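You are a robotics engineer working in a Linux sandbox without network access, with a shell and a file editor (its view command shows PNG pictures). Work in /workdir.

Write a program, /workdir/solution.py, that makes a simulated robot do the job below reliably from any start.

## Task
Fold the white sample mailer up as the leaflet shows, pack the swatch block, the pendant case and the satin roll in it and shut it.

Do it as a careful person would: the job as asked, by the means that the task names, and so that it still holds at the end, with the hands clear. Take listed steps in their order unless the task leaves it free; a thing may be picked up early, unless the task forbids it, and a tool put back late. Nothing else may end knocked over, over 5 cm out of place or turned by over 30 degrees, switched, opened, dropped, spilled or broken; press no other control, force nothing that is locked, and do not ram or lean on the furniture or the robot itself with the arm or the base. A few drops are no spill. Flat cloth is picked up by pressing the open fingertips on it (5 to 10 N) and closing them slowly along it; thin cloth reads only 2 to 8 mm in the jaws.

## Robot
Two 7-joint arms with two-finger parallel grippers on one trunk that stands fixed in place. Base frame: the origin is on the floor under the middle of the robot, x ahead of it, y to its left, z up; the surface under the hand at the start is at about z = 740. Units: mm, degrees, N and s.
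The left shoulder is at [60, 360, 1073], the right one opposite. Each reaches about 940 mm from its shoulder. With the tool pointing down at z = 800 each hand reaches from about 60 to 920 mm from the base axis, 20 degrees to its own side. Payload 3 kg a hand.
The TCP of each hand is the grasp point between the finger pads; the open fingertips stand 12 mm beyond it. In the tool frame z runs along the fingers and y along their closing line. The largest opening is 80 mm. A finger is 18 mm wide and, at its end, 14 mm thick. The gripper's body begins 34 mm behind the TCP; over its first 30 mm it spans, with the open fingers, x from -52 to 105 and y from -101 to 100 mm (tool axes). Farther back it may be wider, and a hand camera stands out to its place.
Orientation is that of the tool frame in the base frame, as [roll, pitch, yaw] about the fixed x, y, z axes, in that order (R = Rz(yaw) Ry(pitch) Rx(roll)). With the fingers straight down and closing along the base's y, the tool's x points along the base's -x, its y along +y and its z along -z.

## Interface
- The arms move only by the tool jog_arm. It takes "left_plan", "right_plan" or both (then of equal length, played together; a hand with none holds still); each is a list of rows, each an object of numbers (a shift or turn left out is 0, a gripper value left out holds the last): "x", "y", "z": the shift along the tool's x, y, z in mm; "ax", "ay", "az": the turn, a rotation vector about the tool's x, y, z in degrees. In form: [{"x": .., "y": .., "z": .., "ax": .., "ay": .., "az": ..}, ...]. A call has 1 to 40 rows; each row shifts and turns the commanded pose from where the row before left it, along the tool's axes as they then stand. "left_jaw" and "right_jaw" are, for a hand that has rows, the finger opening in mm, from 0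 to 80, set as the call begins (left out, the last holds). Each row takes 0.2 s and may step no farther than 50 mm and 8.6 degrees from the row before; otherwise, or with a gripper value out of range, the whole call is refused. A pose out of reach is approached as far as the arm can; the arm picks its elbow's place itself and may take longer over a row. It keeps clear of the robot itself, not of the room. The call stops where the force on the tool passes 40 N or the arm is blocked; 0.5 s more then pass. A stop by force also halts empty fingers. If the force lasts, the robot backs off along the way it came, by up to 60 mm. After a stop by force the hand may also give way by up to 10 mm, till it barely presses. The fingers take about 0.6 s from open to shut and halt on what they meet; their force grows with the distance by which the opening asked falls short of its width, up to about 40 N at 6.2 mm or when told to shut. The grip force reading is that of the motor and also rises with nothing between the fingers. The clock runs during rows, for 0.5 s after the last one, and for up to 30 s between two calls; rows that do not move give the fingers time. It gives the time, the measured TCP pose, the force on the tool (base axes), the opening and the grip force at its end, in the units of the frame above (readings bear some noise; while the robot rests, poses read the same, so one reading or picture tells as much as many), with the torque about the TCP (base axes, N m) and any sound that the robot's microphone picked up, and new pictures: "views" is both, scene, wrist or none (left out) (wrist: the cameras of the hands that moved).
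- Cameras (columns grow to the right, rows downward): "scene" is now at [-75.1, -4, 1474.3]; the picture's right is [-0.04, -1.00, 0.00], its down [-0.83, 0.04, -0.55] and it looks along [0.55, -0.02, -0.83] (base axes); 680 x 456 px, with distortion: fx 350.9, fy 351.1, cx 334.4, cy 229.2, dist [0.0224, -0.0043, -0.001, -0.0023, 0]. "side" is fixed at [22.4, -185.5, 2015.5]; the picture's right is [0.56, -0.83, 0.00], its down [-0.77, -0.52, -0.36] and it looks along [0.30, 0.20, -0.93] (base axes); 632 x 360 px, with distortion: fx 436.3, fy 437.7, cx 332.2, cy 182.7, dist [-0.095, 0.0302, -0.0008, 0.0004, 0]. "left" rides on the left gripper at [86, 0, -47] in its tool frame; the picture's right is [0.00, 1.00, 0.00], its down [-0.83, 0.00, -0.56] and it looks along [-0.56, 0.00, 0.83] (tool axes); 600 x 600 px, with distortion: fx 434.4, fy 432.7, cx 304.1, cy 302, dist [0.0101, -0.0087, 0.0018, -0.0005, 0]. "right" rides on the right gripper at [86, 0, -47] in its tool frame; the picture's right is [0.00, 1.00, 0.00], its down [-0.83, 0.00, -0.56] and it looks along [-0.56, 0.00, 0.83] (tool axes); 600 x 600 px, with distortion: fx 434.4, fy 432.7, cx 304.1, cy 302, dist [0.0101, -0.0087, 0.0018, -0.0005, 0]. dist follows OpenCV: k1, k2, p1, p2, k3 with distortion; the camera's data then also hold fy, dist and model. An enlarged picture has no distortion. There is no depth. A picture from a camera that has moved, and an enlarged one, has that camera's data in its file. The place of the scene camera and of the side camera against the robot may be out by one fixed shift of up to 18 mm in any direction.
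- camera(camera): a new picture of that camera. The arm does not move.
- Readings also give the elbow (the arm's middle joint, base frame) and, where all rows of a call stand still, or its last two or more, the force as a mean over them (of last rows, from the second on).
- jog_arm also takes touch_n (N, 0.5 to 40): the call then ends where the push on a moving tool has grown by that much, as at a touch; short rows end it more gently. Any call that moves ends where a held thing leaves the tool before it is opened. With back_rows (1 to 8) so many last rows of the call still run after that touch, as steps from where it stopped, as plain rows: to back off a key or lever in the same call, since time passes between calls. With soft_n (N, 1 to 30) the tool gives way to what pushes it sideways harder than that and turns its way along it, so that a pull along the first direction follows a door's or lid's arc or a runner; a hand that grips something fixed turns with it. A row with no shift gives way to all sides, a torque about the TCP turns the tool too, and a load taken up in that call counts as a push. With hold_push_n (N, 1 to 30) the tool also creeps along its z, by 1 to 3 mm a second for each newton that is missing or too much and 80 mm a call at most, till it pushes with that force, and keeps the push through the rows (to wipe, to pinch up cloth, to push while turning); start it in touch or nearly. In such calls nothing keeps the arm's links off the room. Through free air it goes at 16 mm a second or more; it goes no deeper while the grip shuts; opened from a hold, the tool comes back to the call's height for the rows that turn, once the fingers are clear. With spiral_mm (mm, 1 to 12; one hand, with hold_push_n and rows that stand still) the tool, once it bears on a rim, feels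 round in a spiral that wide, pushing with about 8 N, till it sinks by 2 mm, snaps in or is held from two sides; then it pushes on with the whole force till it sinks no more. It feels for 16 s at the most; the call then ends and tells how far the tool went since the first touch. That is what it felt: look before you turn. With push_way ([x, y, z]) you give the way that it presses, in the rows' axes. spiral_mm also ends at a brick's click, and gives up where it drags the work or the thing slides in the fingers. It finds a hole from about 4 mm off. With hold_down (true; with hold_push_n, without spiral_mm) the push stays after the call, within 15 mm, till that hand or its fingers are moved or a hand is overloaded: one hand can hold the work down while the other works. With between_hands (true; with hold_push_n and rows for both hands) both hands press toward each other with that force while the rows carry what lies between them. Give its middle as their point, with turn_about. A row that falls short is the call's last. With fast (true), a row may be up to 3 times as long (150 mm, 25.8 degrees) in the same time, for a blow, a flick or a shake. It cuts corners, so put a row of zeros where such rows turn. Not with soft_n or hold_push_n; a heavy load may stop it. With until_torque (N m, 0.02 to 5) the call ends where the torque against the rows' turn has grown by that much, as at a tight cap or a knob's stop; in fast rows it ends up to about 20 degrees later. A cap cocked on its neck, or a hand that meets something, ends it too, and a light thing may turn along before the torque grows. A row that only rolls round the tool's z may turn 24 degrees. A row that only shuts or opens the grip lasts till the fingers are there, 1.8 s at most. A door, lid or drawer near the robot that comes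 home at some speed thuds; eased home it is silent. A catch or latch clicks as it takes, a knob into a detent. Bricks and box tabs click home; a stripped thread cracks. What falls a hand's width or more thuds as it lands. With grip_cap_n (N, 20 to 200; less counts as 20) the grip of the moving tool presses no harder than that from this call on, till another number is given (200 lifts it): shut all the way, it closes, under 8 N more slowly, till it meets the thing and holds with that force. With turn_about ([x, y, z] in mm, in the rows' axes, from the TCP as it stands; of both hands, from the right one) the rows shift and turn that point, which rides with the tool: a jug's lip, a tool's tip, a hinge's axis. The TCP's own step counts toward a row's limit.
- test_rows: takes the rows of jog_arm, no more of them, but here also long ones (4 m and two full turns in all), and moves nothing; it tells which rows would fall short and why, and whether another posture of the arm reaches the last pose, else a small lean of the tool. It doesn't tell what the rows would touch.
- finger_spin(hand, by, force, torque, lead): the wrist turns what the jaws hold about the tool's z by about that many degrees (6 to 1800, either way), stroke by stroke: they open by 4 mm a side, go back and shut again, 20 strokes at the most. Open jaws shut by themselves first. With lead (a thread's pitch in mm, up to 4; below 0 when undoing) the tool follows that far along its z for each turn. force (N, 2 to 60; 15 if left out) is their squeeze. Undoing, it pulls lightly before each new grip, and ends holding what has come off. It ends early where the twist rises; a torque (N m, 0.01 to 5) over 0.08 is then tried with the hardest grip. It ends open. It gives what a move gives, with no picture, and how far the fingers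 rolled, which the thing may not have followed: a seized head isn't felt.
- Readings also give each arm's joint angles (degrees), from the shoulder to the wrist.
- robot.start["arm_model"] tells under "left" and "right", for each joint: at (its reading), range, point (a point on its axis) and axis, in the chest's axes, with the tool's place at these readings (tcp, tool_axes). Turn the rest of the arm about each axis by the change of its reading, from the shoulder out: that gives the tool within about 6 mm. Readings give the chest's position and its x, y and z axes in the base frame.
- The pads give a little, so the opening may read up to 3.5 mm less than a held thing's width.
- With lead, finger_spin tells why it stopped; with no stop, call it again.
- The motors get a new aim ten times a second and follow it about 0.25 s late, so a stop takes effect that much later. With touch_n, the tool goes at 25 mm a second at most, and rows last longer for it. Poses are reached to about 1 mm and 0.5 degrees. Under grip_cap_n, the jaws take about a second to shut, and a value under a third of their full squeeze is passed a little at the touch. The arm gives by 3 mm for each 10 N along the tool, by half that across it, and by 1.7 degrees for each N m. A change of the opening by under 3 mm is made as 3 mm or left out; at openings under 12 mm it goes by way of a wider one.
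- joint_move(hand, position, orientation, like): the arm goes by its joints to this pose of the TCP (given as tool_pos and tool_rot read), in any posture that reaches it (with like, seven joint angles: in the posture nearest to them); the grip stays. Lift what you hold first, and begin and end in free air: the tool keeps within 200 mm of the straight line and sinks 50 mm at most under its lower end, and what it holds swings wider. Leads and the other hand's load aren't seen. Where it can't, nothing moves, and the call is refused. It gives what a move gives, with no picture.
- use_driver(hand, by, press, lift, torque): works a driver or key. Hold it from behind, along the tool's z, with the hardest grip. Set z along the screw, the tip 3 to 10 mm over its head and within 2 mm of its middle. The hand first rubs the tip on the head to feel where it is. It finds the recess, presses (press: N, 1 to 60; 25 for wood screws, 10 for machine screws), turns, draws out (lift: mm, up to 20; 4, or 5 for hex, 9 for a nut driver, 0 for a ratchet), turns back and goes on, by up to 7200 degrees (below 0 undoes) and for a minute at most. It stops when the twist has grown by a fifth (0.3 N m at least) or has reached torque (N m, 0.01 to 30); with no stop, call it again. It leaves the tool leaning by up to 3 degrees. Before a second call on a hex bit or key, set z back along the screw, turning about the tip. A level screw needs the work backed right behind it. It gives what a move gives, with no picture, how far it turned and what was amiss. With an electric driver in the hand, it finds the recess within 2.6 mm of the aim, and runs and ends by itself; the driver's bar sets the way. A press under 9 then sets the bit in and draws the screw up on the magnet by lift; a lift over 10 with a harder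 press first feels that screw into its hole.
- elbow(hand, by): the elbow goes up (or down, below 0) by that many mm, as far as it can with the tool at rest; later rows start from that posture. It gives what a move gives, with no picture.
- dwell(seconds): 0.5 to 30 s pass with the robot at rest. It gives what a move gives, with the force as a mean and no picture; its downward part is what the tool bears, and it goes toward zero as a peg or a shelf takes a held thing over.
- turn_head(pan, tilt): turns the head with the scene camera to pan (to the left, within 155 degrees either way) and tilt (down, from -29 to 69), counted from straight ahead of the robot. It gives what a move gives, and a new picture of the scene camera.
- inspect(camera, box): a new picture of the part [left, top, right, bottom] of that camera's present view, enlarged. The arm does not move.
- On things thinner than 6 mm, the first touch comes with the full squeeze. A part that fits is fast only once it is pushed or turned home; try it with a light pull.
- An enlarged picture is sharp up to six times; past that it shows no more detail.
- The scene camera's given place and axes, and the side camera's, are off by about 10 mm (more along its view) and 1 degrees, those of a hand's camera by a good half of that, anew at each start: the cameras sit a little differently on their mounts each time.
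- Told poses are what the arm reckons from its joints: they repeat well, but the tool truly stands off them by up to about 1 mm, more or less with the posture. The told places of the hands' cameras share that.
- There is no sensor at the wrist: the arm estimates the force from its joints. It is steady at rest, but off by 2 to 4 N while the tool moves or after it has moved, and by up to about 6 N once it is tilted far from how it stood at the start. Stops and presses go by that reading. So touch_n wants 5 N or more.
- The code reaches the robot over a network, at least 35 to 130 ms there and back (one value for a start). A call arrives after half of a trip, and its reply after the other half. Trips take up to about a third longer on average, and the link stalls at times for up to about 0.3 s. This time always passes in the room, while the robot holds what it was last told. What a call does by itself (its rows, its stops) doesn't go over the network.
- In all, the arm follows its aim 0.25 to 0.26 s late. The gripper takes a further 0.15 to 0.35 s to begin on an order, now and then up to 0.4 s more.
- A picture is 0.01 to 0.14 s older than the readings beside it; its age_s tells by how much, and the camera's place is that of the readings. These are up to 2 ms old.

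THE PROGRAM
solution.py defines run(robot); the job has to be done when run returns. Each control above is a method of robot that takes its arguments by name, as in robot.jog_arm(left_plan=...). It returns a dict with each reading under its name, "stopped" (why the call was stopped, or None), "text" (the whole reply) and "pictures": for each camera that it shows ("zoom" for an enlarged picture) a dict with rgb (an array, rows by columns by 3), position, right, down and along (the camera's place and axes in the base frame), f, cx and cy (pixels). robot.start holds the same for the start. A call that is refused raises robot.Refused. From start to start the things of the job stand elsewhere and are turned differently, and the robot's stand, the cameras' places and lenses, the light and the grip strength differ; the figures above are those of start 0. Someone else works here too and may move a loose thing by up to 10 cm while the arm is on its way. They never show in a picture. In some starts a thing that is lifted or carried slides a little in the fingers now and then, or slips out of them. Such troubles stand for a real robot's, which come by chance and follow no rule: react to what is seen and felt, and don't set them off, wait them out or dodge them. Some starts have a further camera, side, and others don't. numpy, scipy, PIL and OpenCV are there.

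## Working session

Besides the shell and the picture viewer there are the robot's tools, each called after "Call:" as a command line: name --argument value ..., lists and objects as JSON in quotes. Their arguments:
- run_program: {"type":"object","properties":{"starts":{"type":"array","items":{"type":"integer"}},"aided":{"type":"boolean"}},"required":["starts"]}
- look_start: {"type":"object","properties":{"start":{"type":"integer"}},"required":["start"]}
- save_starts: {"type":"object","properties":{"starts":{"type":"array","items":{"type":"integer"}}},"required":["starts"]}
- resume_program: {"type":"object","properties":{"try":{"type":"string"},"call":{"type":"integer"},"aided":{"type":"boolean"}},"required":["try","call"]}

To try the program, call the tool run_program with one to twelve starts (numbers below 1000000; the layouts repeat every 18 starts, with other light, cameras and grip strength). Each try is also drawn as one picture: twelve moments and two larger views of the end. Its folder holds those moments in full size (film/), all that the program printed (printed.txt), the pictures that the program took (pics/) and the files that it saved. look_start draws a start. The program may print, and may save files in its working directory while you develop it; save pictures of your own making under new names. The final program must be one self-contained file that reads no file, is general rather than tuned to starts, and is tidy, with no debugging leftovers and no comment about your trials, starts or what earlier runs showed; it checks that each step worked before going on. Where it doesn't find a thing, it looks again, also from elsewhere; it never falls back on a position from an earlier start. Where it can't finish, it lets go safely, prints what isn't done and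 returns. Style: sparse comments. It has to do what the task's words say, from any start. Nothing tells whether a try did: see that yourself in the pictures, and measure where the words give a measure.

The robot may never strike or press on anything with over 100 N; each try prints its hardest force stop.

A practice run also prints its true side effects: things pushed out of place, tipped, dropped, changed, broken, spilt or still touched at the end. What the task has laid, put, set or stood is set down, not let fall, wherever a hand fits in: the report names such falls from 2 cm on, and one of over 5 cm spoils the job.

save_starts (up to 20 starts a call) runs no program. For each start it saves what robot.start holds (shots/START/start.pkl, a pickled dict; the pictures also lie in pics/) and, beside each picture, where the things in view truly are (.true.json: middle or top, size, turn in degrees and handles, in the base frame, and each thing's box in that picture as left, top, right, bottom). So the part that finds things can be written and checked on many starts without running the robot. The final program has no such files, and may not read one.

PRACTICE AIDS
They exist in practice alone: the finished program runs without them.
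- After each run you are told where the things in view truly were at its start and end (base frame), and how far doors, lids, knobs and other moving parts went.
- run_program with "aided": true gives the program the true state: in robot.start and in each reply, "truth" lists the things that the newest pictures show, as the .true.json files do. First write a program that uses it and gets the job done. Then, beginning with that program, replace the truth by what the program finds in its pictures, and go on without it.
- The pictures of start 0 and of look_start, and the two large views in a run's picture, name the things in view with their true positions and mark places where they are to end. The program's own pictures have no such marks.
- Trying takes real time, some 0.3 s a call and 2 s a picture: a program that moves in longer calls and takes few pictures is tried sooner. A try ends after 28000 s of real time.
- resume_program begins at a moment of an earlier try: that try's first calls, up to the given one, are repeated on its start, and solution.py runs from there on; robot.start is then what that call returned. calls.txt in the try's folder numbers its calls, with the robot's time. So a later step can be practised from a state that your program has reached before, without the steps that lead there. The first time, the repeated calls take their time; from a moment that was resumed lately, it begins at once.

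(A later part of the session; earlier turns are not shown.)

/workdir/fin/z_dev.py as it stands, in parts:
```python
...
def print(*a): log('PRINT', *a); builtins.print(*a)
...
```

```bash
cd /workdir/fin; cat d_item.py; ls ../runs/131_start19/pics | tail -20; tail -60 ../runs/131_start19/calls.txt | cut -c1-160
```

```text
class Sample:
    """A thing to pack: its size, the pale marking on its top, its place in the mailer, and holds (lean, shift)."""
    HEIGHT = 18

    def __init__(self, name, size, marking, symmetry, berth, holds):
        self.name, self.size, self.width, self.symmetry = name, size, size[1], symmetry
        self.berth, self.holds = berth, holds
        self.marking, self.outward = self.contour(*marking)
        self.top = np.vstack([share * self.contour(size[0] / 2, size[1] / 2)[0] for share in (1, .7, .4)])

    def contour(self, a, b):
        if self.symmetry:
            points, normals = along_outline(rectangle(-a, a, -b, b), 4, 3)
        else:
            ring = np.arange(0, 360, 12)
            normals = np.c_[cos(ring), sin(ring)]
            points = a * normals
        return [np.c_[xy, np.zeros(len(xy))] for xy in (points, normals)]

    def top_at(self, spot):
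        return spot.point(self.top + (spot.top - TABLE) * W)

    def colour(self, view):
        red, green, blue = np.moveaxis(np.log(cv2.GaussianBlur(view.rgb, (0, 0), 1) + 6), -1, 0)
        if self.name == 'pendant case':
            return (blue - red > .36) & (blue - green > .2)
        if self.name == 'satin roll':
            return (red - green > .22) & (blue - green > -.02)
        tint = 2 * green - red - blue
        table = tint[(tint > .15) & (view.hidden == 0)]
        return tint > (np.median(table) if len(table) > 20000 else .28) + .17


SAMPLES = [Sample('swatch block', (85, 45), (37.25, 18.2), 180, (-44, 3), [(0, 0), (12, 0), (0, 24), (12, -24)]),
           Sample('pendant case', (52, 52), (22.6, 21.05), 90, (42, -26.5), [(0, 0), (12, 0)]),
           Sample('satin roll', (52, 52), (11.75, 11.75), 0, (42, 33), [(12, 0)])]


class Spot(Frame):
    """Where a sample lies; its length runs along u. Sure if its marking was made out."""

    def __init__(self, centre, yaw, top, sure):
        super().__init__(centre, yaw)
        self.top, self.sure = top, sure


def spot_by_colour(view, sample, top):
    """The patch of the sample's colour that best matches its size, on or near the table's work area."""
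    mask = (sample.colour(view) & (view.hidden == 0)).astype(np.uint8)
    mask = cv2.morphologyEx(mask, cv2.MORPH_CLOSE, np.ones((5, 5), np.uint8))
    mask = cv2.morphologyEx(mask, cv2.MORPH_OPEN, np.ones((3, 3), np.uint8))
    best = (1.5, None)
    for contour in cv2.findContours(mask, cv2.RETR_EXTERNAL, cv2.CHAIN_APPROX_SIMPLE)[0]:
        if cv2.contourArea(contour) < 30:
            continue
        outline = view.on_level(contour[:, 0], top)[:, :2].astype(np.float32)
        centre, (a, b), yaw = cv2.minAreaRect(outline)
        error = np.abs(np.log(vec(max(a, b), min(a, b)) / sample.size + 1e-3)).sum()
        error += 1 - cv2.contourArea(outline) / (a * b + 1e-3)
        if error < best[0] and 120 < centre[0] < 900 and abs(centre[1]) < 650:
            best = (error, Spot(centre, yaw if a > b else yaw + 90, top, False))
    return best[1]


def fit_marking(view, sample, start):
    """Fits x, y, yaw and height of a sample's top to its marking; also gives the share that matches."""
    def marking(values):
        return Frame(values[:2], values[2]).point(sample.marking + (values[3] - TABLE) * W)

    image, values = view.channel(0 if sample.symmetry else 1), start
    zoom = max(1, 200 / np.linalg.norm(marking(start).mean(0) - view.eye))
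    for window in zoom * vec(5, 4, 3):
        outward = sample.outward @ turn(W, values[2]).T
        found, normals, strength = find_edges(view, image, marking(values), outward, window)
        if sample.symmetry:
            inner, _, inner_strength = find_edges(view, image, marking(values), -outward, window)
            found, strength = (found + inner) / 2, np.minimum(strength, inner_strength)
        keep = np.nan_to_num(strength) > .5
        if keep.mean() < .35:
            return values, 0
        values = settle(lambda v: dot(view.project(marking(v)) - found, normals)[keep], start, [5, 5, 3, 8],
                        strength[keep], values, window / 2)
    close = np.abs(dot(view.project(marking(values)) - found, normals)[keep]) < .7 * zoom
    return values, close.sum() / np.isfinite(strength).sum()


def spot_by_marking(view, sample, rough):
    """Sharpens a spot by the marking on the sample's top, whose size also tells its height."""
    image = view.channel(0 if sample.symmetry else 1)
    rough_pixel = view.project(rough.point((0, 0, rough.top - TABLE)))
    inset = 0 if sample.symmetry else 1
    best = (.75, rough)
    for quarter in range(0, 180, sample.symmetry or 180):
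        for top in rough.top + vec(0, -7, 7):
            frame = Frame(view.on_level(rough_pixel, top)[0], rough.yaw + quarter)
            line = sample.marking + (top - TABLE) * W - inset * sample.outward
            _, centre, yaw = best_placement(view, image, frame.point(line), frame.point(line + 2 * sample.outward),
                                            frame, 12, 1, range(-9, 10, 3) if sample.symmetry else [0])
            values, share = fit_marking(view, sample, vec(*centre[:2], yaw, top))
            if share > best[0]:
                best = (share, Spot(values[:2], values[2], values[3], True))
    return best[1]


def carton_bounds(view, blank):
    """Points round the space that the brown carton at the back of the table may take up."""
    colour = np.log(cv2.GaussianBlur(view.rgb, (0, 0), 1.5) + 6)
    on_blank = view.project(blank.point([(u, v, 3) for u in range(-90, 91, 15) for v in range(-60, 241, 30)]))
    white = [np.nanmedian(read(view.masked(colour[..., k]), on_blank)) for k in range(3)]
    red, green, blue = np.moveaxis(colour - white, -1, 0)
    mask = (red - green > .07) & (2 * green - red - blue > .02) & (red - blue > .3) & (view.hidden == 0)
    mask = cv2.morphologyEx(mask.astype(np.uint8), cv2.MORPH_OPEN, np.ones((5, 5), np.uint8))
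    points = [np.full((1, 3), 9999.0)]
    for contour in cv2.findContours(mask, cv2.RETR_EXTERNAL, cv2.CHAIN_APPROX_SIMPLE)[0]:
        outline = view.on_level(contour[:, 0], TABLE)[:, :2].astype(np.float32)
        if cv2.contourArea(contour) > 500 and outline[:, 0].min() > 400 and np.abs(outline[:, 1]).min() < 500:
            foot = along_outline(cv2.convexHull(outline)[:, 0], 12, 0)[0]
            points += [np.c_[foot, np.full(len(foot), TABLE + w)] for w in range(10, 240, 25)]
    return np.vstack(points)


454_scene.json
454_scene.png
458_right.json
458_right.png
460_right.json
460_right.png
467_scene.json
467_scene.png
476_left.json
476_left.png
478_scene.json
478_scene.png
482_right.json
482_right.png
484_right.json
484_right.png
491_scene.json
491_scene.png
500_left.json
500_left.png
398 703.4 s jog_arm
399 703.5 s camera
400 707.1 s jog_arm
401 707.8 s jog_arm
402 711.2 s jog_arm
403 713.2 s jog_arm
404 715.1 s jog_arm
405 716.5 s jog_arm
406 719.6 s joint_move
407 722.0 s joint_move
408 722.0 s camera
409 724.9 s joint_move
410 725.0 s camera
411 727.0 s jog_arm
412 730.5 s joint_move
413 732.6 s jog_arm
414 732.6 s camera
415 733.9 s jog_arm
416 734.0 s camera
417 736.0 s jog_arm
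418 737.0 s jog_arm
419 739.5 s jog_arm
420 741.7 s jog_arm
421 742.4 s jog_arm
422 743.4 s jog_arm
423 743.4 s camera
424 745.4 s jog_arm
425 746.1 s jog_arm
426 749.8 s jog_arm
427 751.5 s jog_arm
428 753.3 s jog_arm
429 754.8 s jog_arm
430 758.4 s joint_move
431 760.8 s joint_move
432 760.8 s camera
433 763.0 s joint_move
434 763.0 s camera
435 765.0 s jog_arm
436 767.8 s joint_move
437 769.9 s jog_arm
438 770.0 s camera
439 771.2 s jog_arm
440 771.3 s camera
441 773.4 s jog_arm
442 774.3 s jog_arm
443 776.8 s jog_arm
444 779.0 s jog_arm
445 779.7 s jog_arm
446 780.7 s jog_arm
447 780.7 s camera
448 782.7 s jog_arm
449 783.5 s jog_arm
450 787.1 s jog_arm
451 788.9 s jog_arm
452 790.6 s jog_arm
453 792.0 s jog_arm
454 794.8 s joint_move
455 796.4 s joint_move
456 796.5 s camera
457 799.4 s joint_move
```

View /workdir/runs/131_start20/film.png

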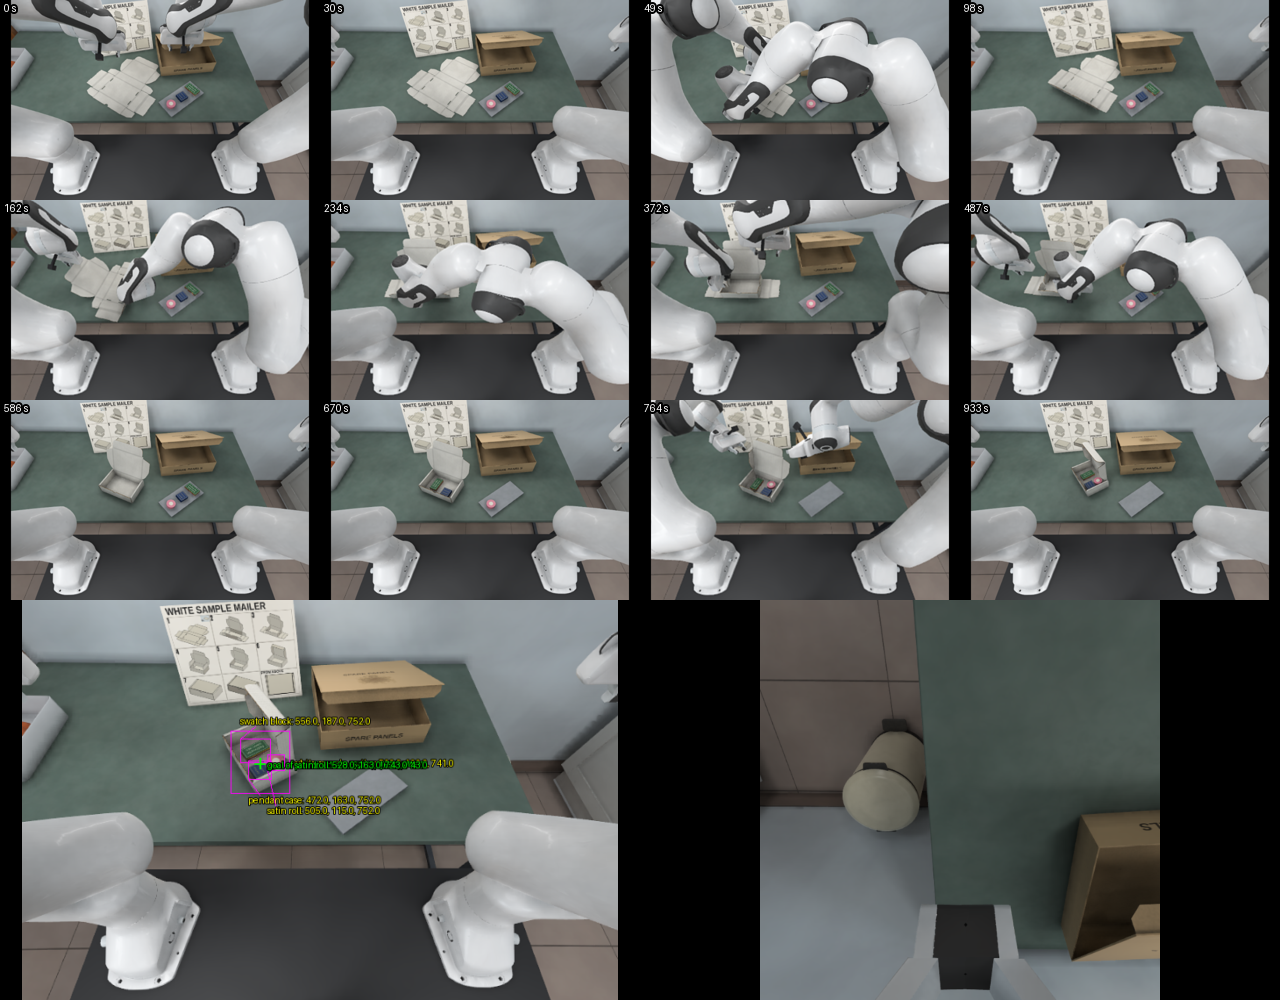

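```bash
cd /workdir/runs/131_start20; ls pics | grep png | tail -12; tail -45 calls.txt | cut -c1-200; ls film; cd /workdir/fin; cat c_see.py
```

```text
389_right.png
396_scene.png
405_left.png
407_scene.png
411_right.png
413_right.png
420_scene.png
429_left.png
493_left.png
534_left.png
538_left.png
542_left.png
451 840.7 s jog_arm
452 843.0 s jog_arm
453 844.5 s jog_arm
454 846.3 s jog_arm
455 848.6 s joint_move
456 849.9 s jog_arm
457 853.9 s jog_arm
458 854.7 s jog_arm
459 857.2 s jog_arm
460 859.0 s jog_arm
461 865.1 s jog_arm
462 867.5 s jog_arm
463 869.4 s jog_arm
464 870.4 s jog_arm
465 871.8 s jog_arm
466 872.7 s jog_arm
467 876.9 s joint_move
468 877.9 s jog_arm
469 878.9 s jog_arm
470 881.8 s jog_arm
471 884.4 s jog_arm
472 886.4 s jog_arm
473 888.5 s jog_arm
474 889.9 s jog_arm
475 891.9 s jog_arm
476 893.4 s jog_arm
477 894.2 s jog_arm
478 895.5 s jog_arm
479 896.7 s jog_arm
480 899.0 s joint_move
481 900.4 s jog_arm
482 903.9 s joint_move
483 907.3 s joint_move
484 908.4 s jog_arm
485 908.5 s camera
486 916.2 s jog_arm
487 918.2 s joint_move
488 919.4 s jog_arm
489 919.5 s camera
490 924.0 s jog_arm
491 925.4 s joint_move
492 926.8 s jog_arm
493 926.9 s camera
494 929.7 s jog_arm
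495 932.6 s joint_move
00_0s.png
01_30s.png
02_49s.png
03_98s.png
04_162s.png
05_234s.png
06_372s.png
07_487s.png
08_586s.png
09_670s.png
10_764s.png
11_933s.png
# ---------------------------------------------------------------- seeing

def read(image, pixels):
    """The image's values at these pixels; NaN outside it."""
    flat = np.nan_to_num(pixels, nan=-9).reshape(-1, 2).astype(np.float32)
    block = np.pad(flat, ((0, -len(flat) % 1024), (0, 0))).reshape(-1, 1024, 2)
    values = cv2.remap(image, block, None, cv2.INTER_LINEAR, borderValue=np.nan)
    return values.ravel()[:len(flat)].reshape(pixels.shape[:-1])


class View:
    """A picture with its camera. The correction shifts and turns the camera in its own axes."""

    def __init__(self, picture, correction=np.zeros(6)):
        self.told = np.array(picture['position'], float)
        self.told_axes = np.array([picture[k] for k in ('right', 'down', 'along')], float)
        self.focal = vec(picture['f'], picture.get('fy') or picture['f'])
        self.middle = vec(picture['cx'], picture['cy'])
        self.lens = np.array(picture['dist'] if picture.get('dist') is not None else np.zeros(5), float)
        self.rgb = cv2.GaussianBlur(np.asarray(picture['rgb'], np.float32), (0, 0), .7)
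        self.hidden = np.zeros(self.rgb.shape[:2], np.uint8)
        self.correct(correction)

    def correct(self, correction):
        self.eye = self.told + correction[:3] @ self.told_axes
        self.axes = Rotation.from_rotvec(correction[3:], degrees=True).as_matrix() @ self.told_axes

    def project(self, points):
        x, y, z = np.moveaxis((points - self.eye) @ self.axes.T, -1, 0)
        z = np.where(z > 5, z, np.nan)
        x, y = x / z, y / z
        k1, k2, p1, p2, k3 = self.lens
        r = np.minimum(x * x + y * y, 1.6)
        gain = 1 + r * (k1 + r * (k2 + r * k3))
        return np.stack([x * gain + 2 * p1 * x * y + p2 * (r + 2 * x * x),
                         y * gain + 2 * p2 * x * y + p1 * (r + 2 * y * y)], -1) * self.focal + self.middle

    def on_level(self, pixels, z):
        """Where the rays through these pixels meet the level z."""
        K = np.array([[self.focal[0], 0, self.middle[0]], [0, self.focal[1], self.middle[1]], [0, 0, 1]])
        flat = cv2.undistortPoints(np.array(pixels, float).reshape(-1, 1, 2), K, self.lens)[:, 0]
        rays = np.c_[flat, np.ones(len(flat))] @ self.axes
        return self.eye + rays * ((z - self.eye[2]) / np.minimum(rays[:, 2:], -1e-3))

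    def hide_hull(self, points):
        pixels = self.project(points)
        pixels = np.clip(pixels[np.isfinite(pixels).all(1)], -4000, 4000).astype(np.int32)
        if len(pixels) > 2:
            hull = cv2.convexHull(pixels)
            cv2.fillConvexPoly(self.hidden, hull, 1)
            cv2.polylines(self.hidden, [hull], True, 1, 9)

    def hide_spheres(self, centres, radii):
        for centre, radius in zip(centres, radii):
            R = axes(centre - self.eye, self.axes[0] + .3 * self.axes[1])
            ring = np.arange(0, 360, 30)[:, None]
            self.hide_hull(centre + radius * (cos(ring) * R[:, 0] + sin(ring) * R[:, 1]))

    def masked(self, image):
        return np.where(self.hidden > 0, np.nan, image).astype(np.float32)

    def channel(self, index):
        return self.masked(self.rgb[..., index])

    def not_table(self):
        """Near 0 on the green table and near 1 on white card, in light or shade."""
        red, green, blue = np.moveaxis(cv2.GaussianBlur(self.rgb, (0, 0), 1.2) + 4, -1, 0)
        tint = np.log(green / red)
        candidates = tint[(tint > .12) & (green > .85 * blue) & (self.hidden == 0)]
        table = np.median(candidates) if len(candidates) > 200 else .25
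        return self.masked(np.clip((table - .05 - tint) / .13, 0, 1))


def best_placement(view, image, inside, outside, frame, reach, step, turns):
    """The shift and turn of the frame that make the image brightest inside and darkest outside."""
    grid = np.arange(-reach, reach + step / 2, step)
    shifts = np.array([(x, y, 0) for x in grid for y in grid])
    points = frame.local(np.stack([inside, outside]))
    best = (-np.inf, None, None)
    for yaw in frame.yaw + np.asarray(turns):
        placed = Frame(frame.centre, yaw).point(points)
        values = read(image, view.project(placed + shifts[:, None, None]))
        scores = np.nan_to_num(values[:, 0] - values[:, 1]).mean(1)
        if scores.max() > best[0]:
            best = (scores.max(), frame.centre + shifts[scores.argmax()], yaw)
    return best


def find_edges(view, image, points, outward, window):
    """For each point: the picture's bright-to-dark step near it, its normal and its strength."""
    pixels = view.project(points)
    normals = unit(view.project(points + .5 * outward) - pixels)
    offsets = np.arange(-window - 1, window + 1.25, .5)
    lines = pixels[:, None] + offsets[:, None] * normals[:, None]
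    sideways = (normals[:, ::-1] * (1, -1))[:, None]
    profile = sum(read(image, lines + k * sideways) for k in (-1.5, 0, 1.5)) / 3
    seen = np.isfinite(profile).all(1)
    profile = np.nan_to_num(profile)
    fall, offsets = profile[:, :-2] - profile[:, 2:], offsets[1:-1]
    peaks = (fall[:, 1:-1] >= fall[:, :-2]) & (fall[:, 1:-1] > fall[:, 2:])
    merit = np.where(peaks, fall[:, 1:-1], 0) * np.exp(-.5 * (offsets[1:-1] / window) ** 2)
    k, rows = merit.argmax(1) + 1, np.arange(len(points))
    before, top, after = fall[rows, k - 1], fall[rows, k], fall[rows, k + 1]
    offset = offsets[k] + .25 * (before - after) / np.minimum(before - 2 * top + after, -1e-6)
    strength = np.clip((top / (profile[rows, k + 1] + 10) - .03) / .07, 0, 1) * (merit.max(1) > 0)
    strength = np.where(seen, strength, np.nan)
    return pixels + np.clip(offset, -window, window)[:, None] * normals, normals, strength


def settle(misses, start, spread, weights, values, scale):
    """A robust least-squares step for values that are expected within spread of start."""
    for _ in range(2):
        miss = misses(values)
        J = np.column_stack([(misses(values + .02 * d) - miss) / .02 for d in np.eye(len(values))])
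        w = weights / (1 + (miss / scale) ** 2) ** 2
        prior = 1 / np.square(spread)
        values = values - np.linalg.solve(J.T @ (w[:, None] * J) + np.diag(prior),
                                          J.T @ (w * miss) + prior * (values - start))
    return values


def visible_edges(view, mailer, panels=None):
    """Edge samples that should show as a step from white card to something darker."""
    walled_in = [NAMES.index(f'{side} {ear}') for side in HANDS for ear in ('front ear', 'back ear')
                 if mailer.folds[side + ' roof'] > 60]
    index = np.flatnonzero(np.isin(EDGE_PANEL, panels or range(len(NAMES))) & ~np.isin(EDGE_PANEL, walled_in))
    panel, flat = EDGE_PANEL[index], EDGE_POINT[index].copy()
    R = mailer.panels()[0][panel]
    to_eye = unit(view.eye - mailer.place(panel, flat))
    facing = dot(R[:, :, 2], to_eye)
    flat[:, 2] += 1.5 * np.sign(facing)
    points = mailer.place(panel, flat)
    normal = np.einsum('nij,nj->ni', R, EDGE_NORMAL[index])
    outward = unit(np.cross(np.cross(R[:, :, 2], normal), to_eye))
    outward *= np.sign(dot(outward, normal))[:, None]
    inner = mailer.first_hit(view.eye, points - 1.5 * outward, panel)
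    outer = mailer.first_hit(view.eye, points + 3.5 * outward, panel)
    against_table = np.isinf(outer) & ~EDGE_SLOT[index] & (panel_at(flat[:, :2] + 3.5 * EDGE_NORMAL[index, :2]) != panel)
    dark_cut = EDGE_CUT[index] & (dot(normal, to_eye) > .55) & (outer > 1.02)
    slot = EDGE_SLOT[index] & (outer > .995)
    keep = (np.abs(facing) > .12) & (inner > .995) & (against_table | dark_cut | slot)
    return panel[keep], flat[keep], points[keep], outward[keep], against_table[keep]


def match_edges(view, mailer, window, panels=None):
    """Pairs edge samples with edges in the picture; gives their misses as a function, and weights."""
    panel, flat, points, outward, _ = visible_edges(view, mailer, panels)
    found, normals, strength = find_edges(view, view.channel(0), points, outward, window)
    keep = np.nan_to_num(strength) > 0
    panel, flat, found, normals = panel[keep], flat[keep], found[keep], normals[keep]
    return (lambda m: dot(view.project(m.place(panel, flat)) - found, normals)), strength[keep]


def support(view, mailer, panels=None, window=2.0):
    """How many of the edge samples in view the picture bears out, and how many are in view."""
    _, _, points, outward, _ = visible_edges(view, mailer, panels)
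    if not len(points):
        return 0.0, 0
    found, normals, strength = find_edges(view, view.channel(0), points, outward, window)
    off = np.abs(dot(found - view.project(points), normals))
    return np.nansum(strength * (1 - .5 * (off / window) ** 2)), int(np.isfinite(strength).sum())


def quality(view, mailer):
    good, count = support(view, mailer)
    return good / max(count, 60)


def search_mailer(view, mailer, reach, step, turns, panels=None):
    _, _, points, outward, against_table = visible_edges(view, mailer, panels)
    points, outward = points[against_table], outward[against_table]
    if len(points) < 10:
        return mailer
    every = max(1, len(points) // 120)
    points, outward = points[::every], outward[::every] * max(4, .8 * step)
    return mailer.moved(*best_placement(view, view.not_table(), points - outward, points + outward,
                                        mailer, reach, step, turns)[1:])


def merit(view, mailer, panels=None, window=2.0):
    good, count = support(view, mailer, panels, window)
    return good - .35 * count


def scan_fold(view, mailer, name, limits, known):
    """The mailer with each of the three angles of a crease that the known panels bear out best."""
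    panels = [i for i in carried_by(name) if i in known]
    angles = np.arange(limits[0], limits[1] + .1, 1.0 if name in ('back', 'lid') else 2.5)
    scores = np.array([merit(view, mailer.folded({name: angle}), panels, 3.0) for angle in angles])
    scores -= .02 * np.abs(angles - mailer.folds[name])
    peaks = [k for k in np.argsort(-scores) if scores[k] >= scores[max(0, k - 3):k + 4].max()]
    return [mailer.folded({name: angles[k]}) for k in peaks[:3]]


def refine_mailer(view, mailer, free, windows, panels=None):
    def build(values):
        return Mailer(values[:2], values[2], mailer.folds | dict(zip(free, values[3:])))

    start = values = vec(*mailer.centre[:2], mailer.yaw, *[mailer.folds[name] for name in free])
    for window in windows:
        misses, weights = match_edges(view, build(values), window, panels)
        if len(weights) < 15:
            break
        values = settle(lambda v: misses(build(v)), start, [10, 10, 4] + [1.5] * len(free), weights, values, window / 2)
    return build(values)


def scan_folds(view, mailer, unknown):
    """Likely angles of the unknown creases: one trusts the guesses for creases yet to come, the others do not."""
    others, pending = [mailer] * (len(unknown) > 1), list(unknown)
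    while pending:
        name = pending.pop(0)
        known = panels_without(pending)
        mailer = scan_fold(view, mailer, name, unknown[name], range(len(NAMES)))[0]
        others = [fit for other in others for fit in scan_fold(view, other, name, unknown[name], known)]
        others = sorted(others, key=lambda fit: -merit(view, fit, known, 3.0))[:3]
    return [mailer, *others]


def fit_mailer(view, guess, unknown, loose=(), reach=30, turn_reach=6):
    """Fits the mailer's place, the unknown creases (name -> range) and the loose ones (known roughly)."""
    found, steady = guess, panels_without(unknown)
    if reach > 30:
        found = search_mailer(view, found, reach, 8, np.arange(-turn_reach, turn_reach + 1, 4), steady)
    found = search_mailer(view, found, min(reach, 30), 4, range(-6, 7, 2), steady)
    found = refine_mailer(view, found, [name for name in loose if NAMES.index(name) in steady], (7, 4, 2.5), steady)
    places = [found, guess] if math.dist(found.centre, guess.centre) > 3 else [found]
    fits = [refine_mailer(view, fit, [*unknown, *loose], (6, 4, 2.5, 2))
            for place in places for fit in scan_folds(view, place, unknown)]
    best = max(fits, key=lambda fit: merit(view, fit))
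    return best, quality(view, best)


def fit_side(view, mailer, side):
    """A side may lie flat, be half raised, have sprung open, be hooked over its ears or stand."""
    outer, roof, inner = WALLS[side]
    shapes = [mailer.folded({roof: a, inner: b}) for a, b in ((4, 2), (14, 10), (30, 25), (52, 52), (70, 108), (89, 90))]
    fits = [refine_mailer(view, scan_fold(view, shape, outer, (0, 92), range(len(NAMES)))[0], WALLS[side], (6, 4, 2.5))
            for shape in shapes]
    return max(fits, key=lambda fit: merit(view, fit))


def calibrate(views, blank):
    """Fits the flat blank's place and both hand cameras' mounting errors to (hand, view) pairs."""
    def apply(values):
        for (hand, view), arm_error in zip(views, values[15:].reshape(-1, 6)):
            view.correct((values[3:9] if hand == 'left' else values[9:15]) + arm_error)
        return blank.moved(values[:2], values[2])

    def misses(values):
        mailer = apply(values)
        return np.concatenate([miss(mailer) for miss, _ in matches])

    spread = [20, 20, 5] + 2 * [4, 4, 4, .5, .5, .5] + len(views) * [.5, .5, .5, .07, .07, .07]
    start = values = np.r_[blank.centre[:2], blank.yaw, np.zeros(len(spread) - 3)]
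    for window in (16, 10, 6, 4, 2.5, 2):
        matches = [match_edges(view, apply(values), window) for _, view in views]
        values = settle(misses, start, spread, np.concatenate([w for _, w in matches]), values, window / 2)
    return apply(values), {'left': values[3:9], 'right': values[9:15]}


def align(view, seen, blank):
    """The correction that makes a camera see the blank where it is known to lie."""
    def misses(values):
        view.correct(values)
        return (view.project(blank.place(EDGE_PANEL, EDGE_POINT)) - pixels).ravel()

    pixels = view.project(seen.place(EDGE_PANEL, EDGE_POINT))
    start = values = np.zeros(6)
    for _ in range(2):
        values = settle(misses, start, [10, 10, 10, 1, 1, 1], np.full(pixels.size, .05), values, 50)
    return values
```

```bash
cd /workdir/fin; cat z_dev.py x_common.py
```

```text
# ======== development harness (not part of the final file)
import json, pickle, time, builtins
np.set_printoptions(precision=1, suppress=True, linewidth=200)
LOG = open('log.txt', 'w')
D = dict(n=0, truth={}, rig=None, job=None)
def log(*a): builtins.print(D['n'], *a, file=LOG, flush=True)
def print(*a): log('PRINT', *a); builtins.print(*a)
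TN = {'front': 'front wall', 'back': 'back wall', 'lid': 'lid', 'tuck': 'tuck flap'}
SN = {'front': 'F', 'back': 'B', 'lid': 'lid', 'tuck': 'tuck'}
for s_ in HANDS:
    for a_, b_, c_ in (('front ear', 'front ear', 'fe'), ('back ear', 'back ear', 'be'), ('wing', 'lid wing', 'w'), ('outer', 'outer wall', 'o'), ('roof', 'wall top', 't'), ('inner', 'inner wall', 'i')):
        TN[f'{s_} {a_}'] = f'{s_} {b_}'; SN[f'{s_} {a_}'] = s_[0].upper() + c_
_call = Rig.call
def call(self, name, **k):
    D['n'] += 1
    try: r = _call(self, name, **k)
    except Trouble as e: log('REFUSED', e, k.get('hand'), np.round(k.get('position', 0))); raise
    for t in r.get('truth') or []: D['truth'][t['name'].replace('white sample mailer', 'm').strip()] = dict(t, n=D['n'])
    if r.get('stopped') and 'as much as' not in r['stopped']: log('STOP', r['stopped'][:90])
    if 'leant' in r['text']: log('LEANT', [l for l in r['text'].split('\n') if 'leant' in l])
    if r.get('heard'): log('HEARD', r['heard'])
    if 'out of reach' in r['text']: log('SHORT', [l for l in r['text'].split('\n') if 'out of reach' in l])
    if name == 'camera': D['pic'] = (k['camera'], r['pictures'][k['camera']])
    return r
Rig.call = call
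def state():
    j = D['job']; b = j.box
    return dict(box=b and [list(b.centre[:2]), b.yaw, b.folds], corr={k: list(v) for k, v in j.rig.corrections.items()}, depth=j.depth, place=j.place,
                spots={s.name: [list(p.centre[:2]), p.yaw, p.top, p.sure] for s, p in j.spots.items()}, carton=None if j.carton is None else j.carton[j.carton[:, 2] == 750, :2].round().tolist())
EXTRA = ('locked',)
def dump(tag, **k):
    pickle.dump(dict(pic=D['pic'][1], hand=D['pic'][0], tag=tag, truth=D['truth'], state=state(), last={a: b for a, b in D['job'].rig.now.items() if a not in ('pictures', 'truth')}, **k), open(f"{D['n']:03d}_{tag}.pkl", 'wb'))
_fit = fit_mailer
def fit_mailer(view, guess, unknown, loose=(), reach=30, turn_reach=6):
    t0 = time.time(); m, q = _fit(view, guess, unknown, loose, reach, turn_reach); T = D['truth']; o = ''
    dump('fit', guess=[list(guess.centre[:2]), guess.yaw, guess.folds], unknown=dict(unknown), loose=list(loose))
    if 'm' in T: o = 'err %s %.1f' % (m.local(T['m']['centre'])[:2] * -1, wrap(m.yaw - T['m']['yaw']))
    for k in NAMES[1:]:
        t = T.get('m ' + TN[k]); fresh = t and t['n'] == D['n']
        if (k in unknown or k in loose) and (k != 'tuck' or abs(m.folds[k]) > 3) or fresh and abs(t['now'] - m.folds[k]) > 4: o += f" {SN[k]} {m.folds[k]:.0f}" + (f"/{t['now']:.0f}" if fresh else '')
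    log('FIT', D['pic'][0], 'q%.2f' % q, m.centre[:2].round(), round(m.yaw), 'mv', guess.local(m.centre)[:2].round(), o)
    return m, q
_marking = spot_by_marking
def spot_by_marking(view, sample, rough):
    s = _marking(view, sample, rough); t = D['truth'].get(sample.name)
    if sample is SAMPLES[0] or not s.sure: dump('spot')
    if not s.sure or t and t['n'] == D['n'] and (math.dist(s.centre[:2], t['centre'][:2]) > 4 or abs(s.top - t['centre'][2] - 9) > 5) or D['pic'][0] == 'left': log('SPOT', sample.name[:6], s.centre[:2].round(), 'top %.0f' % s.top, '' if s.sure else 'ROUGH', 'box', D['job'].box.local(s.centre)[:2].round(),
        'err %s %.0f a %.0f' % ((s.centre - t['centre'])[:2], s.top - t['centre'][2] - 9, wrap(s.yaw - t['yaw'], sample.symmetry or 1)) if t else '')
    return s
_edge = Hand.feel_edge
def feel_edge(self, box, pose, outward):
    c = box.centre; _edge(self, box, pose, outward); log('EDGE %.1f' % (-box.local(c) @ outward))
Hand.feel_edge = feel_edge
_front = fold_front
def fold_front(left, right, box):
    go = right.go; T = []
    def g(*p, **k):
        r = go(*p, **k)
        if len(p) in (16, 21): T.append('%d:%.1f' % (len(p), np.linalg.norm(right.pose[0] - right.aim[0])))
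        return r
    right.go = g
    try: _front(left, right, box)
    finally: del right.go; log('FRONT', *T)
_seat = seat_side
def seat_side(hand, box, clicks):
    go = hand.go; T = []
    def g(*p, **k):
        r = go(*p, **k); t = hand.tip(box); T.append('%s%.1f/%.1f/%.1f' % ('!' * r, hand.gap, abs(t[0]), t[2])); return r
    hand.go = g
    try: _seat(hand, box, clicks)
    finally: del hand.go; log('SEAT', *T)
_pin = pin_ears
def pin_ears(hand, box):
    go = hand.go; T = []
    def g(*p, **k):
        r = go(*p, **k); t = hand.tip(box); T.append('%.0f/%.1f' % (hand.gap, t[2])); return r
    hand.go = g
    try: _pin(hand, box)
    finally: del hand.go; log('PIN', *T[3:])
_plan = Job.plan_grip
def plan_grip(self, sample):
    g = _plan(self, sample); log('GRIP', sample.name[:6], g.hand.name, round(g.heading), g.lean, g.shift, g.gap, g.aside, 'room %.1f' % self.room(g)); return g
Job.plan_grip = plan_grip
_down = set_down
def set_down(grip, box):
    hand = grip.hand; jaws = hand.jaws
    def g(*a, **k): log('DOWN', hand.tip(box).round(1), hand.gap); return jaws(*a, **k)
    hand.jaws = g
    try: _down(grip, box)
    finally: del hand.jaws
_confirm = Job.confirm
def confirm(self):
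    try: _confirm(self)
    finally: dump('confirm')
Job.confirm = confirm
def traced(f):
    def g(*a, **k):
        j = D['job']; log('>', f.__name__, *[x.name for x in a if isinstance(x, (Hand, Sample))], *[round(x) for x in a if isinstance(x, (int, float))])
        builtins.print(D['n'], f.__name__, json.dumps(state(), default=float), file=STATES, flush=True)
        r = f(*a, **k)
        if f.__name__ in DETAIL: log('  <', f.__name__, r, *[(h.name[0], h.tip(j.box).round(1).tolist(), h.gap) for h in a if isinstance(h, Hand)])
        return r
    g.__name__ = f.__name__
    return g
STATES = open('states.txt', 'w')
DETAIL = ('seat_side', 'roll_side', 'pin_ears', 'pin_box', 'clamp_side')
for f_ in 'pin_for_front fold_front pin_for_back fold_back fold_ears pin_side pin_ears roll_side catch_side straddle_side seat_side clamp_side unpin_ears pick set_down hold_lid fold_wing pin_box bend_tuck shut_lid'.split():
    if f_ in globals(): globals()[f_] = traced(globals()[f_])
for f_ in 'raise_front raise_back lock_right lock_left pack_all pack bend_wings shut carry'.split(): setattr(Job, f_, traced(getattr(Job, f_)))
_init = Job.__init__
def init(self, robot):
    if 'arm_model' not in robot.start: robot.start['arm_model'] = MODEL
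    _init(self, robot); D['job'] = self
    if STATE:
        self.box = Mailer(*STATE['box']); self.depth = STATE['depth']; self.place = STATE.get('place') or (self.box.centre[1], self.box.yaw); self.rig.corrections = {k: np.array(v) for k, v in STATE['corr'].items()}
        self.spots = {s: Spot(*STATE['spots'][s.name]) for s in SAMPLES if s.name in STATE['spots']}; D['n'] = CALL; self.carton = np.array([(*p, TABLE + w) for p in STATE.get('carton') or [(9999, 9999)] for w in range(10, 240, 25)])
Job.__init__ = init
_steps = Job.steps
def steps(self):
    S = _steps(self); N = [f.__name__ for _, f in S]
    return S[N.index(FIRST) if FIRST else 0:N.index(LAST) + 1 if LAST else None]
Job.steps = steps

def rep(tag='', cams=('scene', 'side')):
    j = D['job']; n0 = D['n']
    for c in cams:
        try: j.rig.call('camera', camera=c)
        except Exception: pass
    T = D['truth']; o = ''
    for k in NAMES[1:]:
        t = T.get('m ' + TN[k])
        if t and t['n'] > n0 and abs(t['now']) > 2 and (k in WATCH or abs(t['now'] - 90) > 3): o += f" {SN[k]}={t['now']:.1f}"
    log(tag, '|', o, '| m', j.box.local(T['m']['centre'])[:2], *[(h.name[0], (np.array(j.rig.now[h.name + '_force']) @ j.box.R).round().tolist(), h.tip(j.box).round(1).tolist(), h.gap) for h in j.rig.hands if h.pose[0][2] < 1030])
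WATCH = ('lid', 'tuck')
def watch(hand):
    go = hand.go
    def g(*p, **k):
        r = go(*p, **k); rep(len(p)); return r
    hand.go = g
def brief(tag, hand, names):
    j = D['job']; n0 = D['n']
    for c in (hand.name, 'scene', 'side'):
        try: j.rig.call('camera', camera=c)
        except Exception: pass
        if all(D['truth'].get('m ' + TN[k], {'n': 0})['n'] > n0 for k in names): break
    T = D['truth']
    log(tag, [round(T['m ' + TN[k]]['now'], 1) if T.get('m ' + TN[k], {'n': 0})['n'] > n0 else None for k in names], 'm', j.box.local(T['m']['centre'])[:2],
        (np.array(j.rig.now[hand.name + '_force']) @ j.box.R).round().tolist(), 'tip', hand.tip(j.box).round(1).tolist(), 'lag', ((hand.pose[0] - hand.aim[0]) @ j.box.R).round(1).tolist())
def watch2(hand, names, skip=0, stop=99):
    go = hand.go; n = [0]
    def g(*p, **k):
        r = go(*p, **k); n[0] += 1
        if n[0] > skip: brief(len(p), hand, names)
        if n[0] >= stop: raise Trouble('enough')
        return r
    hand.go = g
def forces(tag=''):
    j = D['job']
    log(tag, *[(h.name[0], (np.array(j.rig.now[h.name + '_force']) @ j.box.R).round().tolist(), h.tip(j.box).round(1).tolist()) for h in j.rig.hands], 'lag', ((j.right.pose[0] - j.right.aim[0]) @ j.box.R).round(1).tolist())
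def split(hand, n, report):
    go = hand.go
    def g(*p, **k):
        for i in range(0, len(p), n):
            try: r = go(*p[i:i + n], **k)
            finally: report(f'{i}/{len(p)}')
            if r: break
        return r
    hand.go = g
```

```bash
cd /workdir/runs; python3 -c "
from PIL import Image
fs=['131_start20/pics/493_left.png','131_start20/pics/534_left.png','131_start20/pics/538_left.png','131_start20/pics/542_left.png','131_start19/pics/500_left.png']
import glob
fs.append(sorted(glob.glob('131_start22/pics/*_left.png'))[-1]); print(fs)
im=Image.new('RGB',(1800,1200))
for i,f in enumerate(fs): im.paste(Image.open(f),(600*(i%3),600*(i//3)))
im.save('/tmp/a.png')"
```

```text
['131_start20/pics/493_left.png', '131_start20/pics/534_left.png', '131_start20/pics/538_left.png', '131_start20/pics/542_left.png', '131_start19/pics/500_left.png', '131_start22/pics/523_left.png']
```

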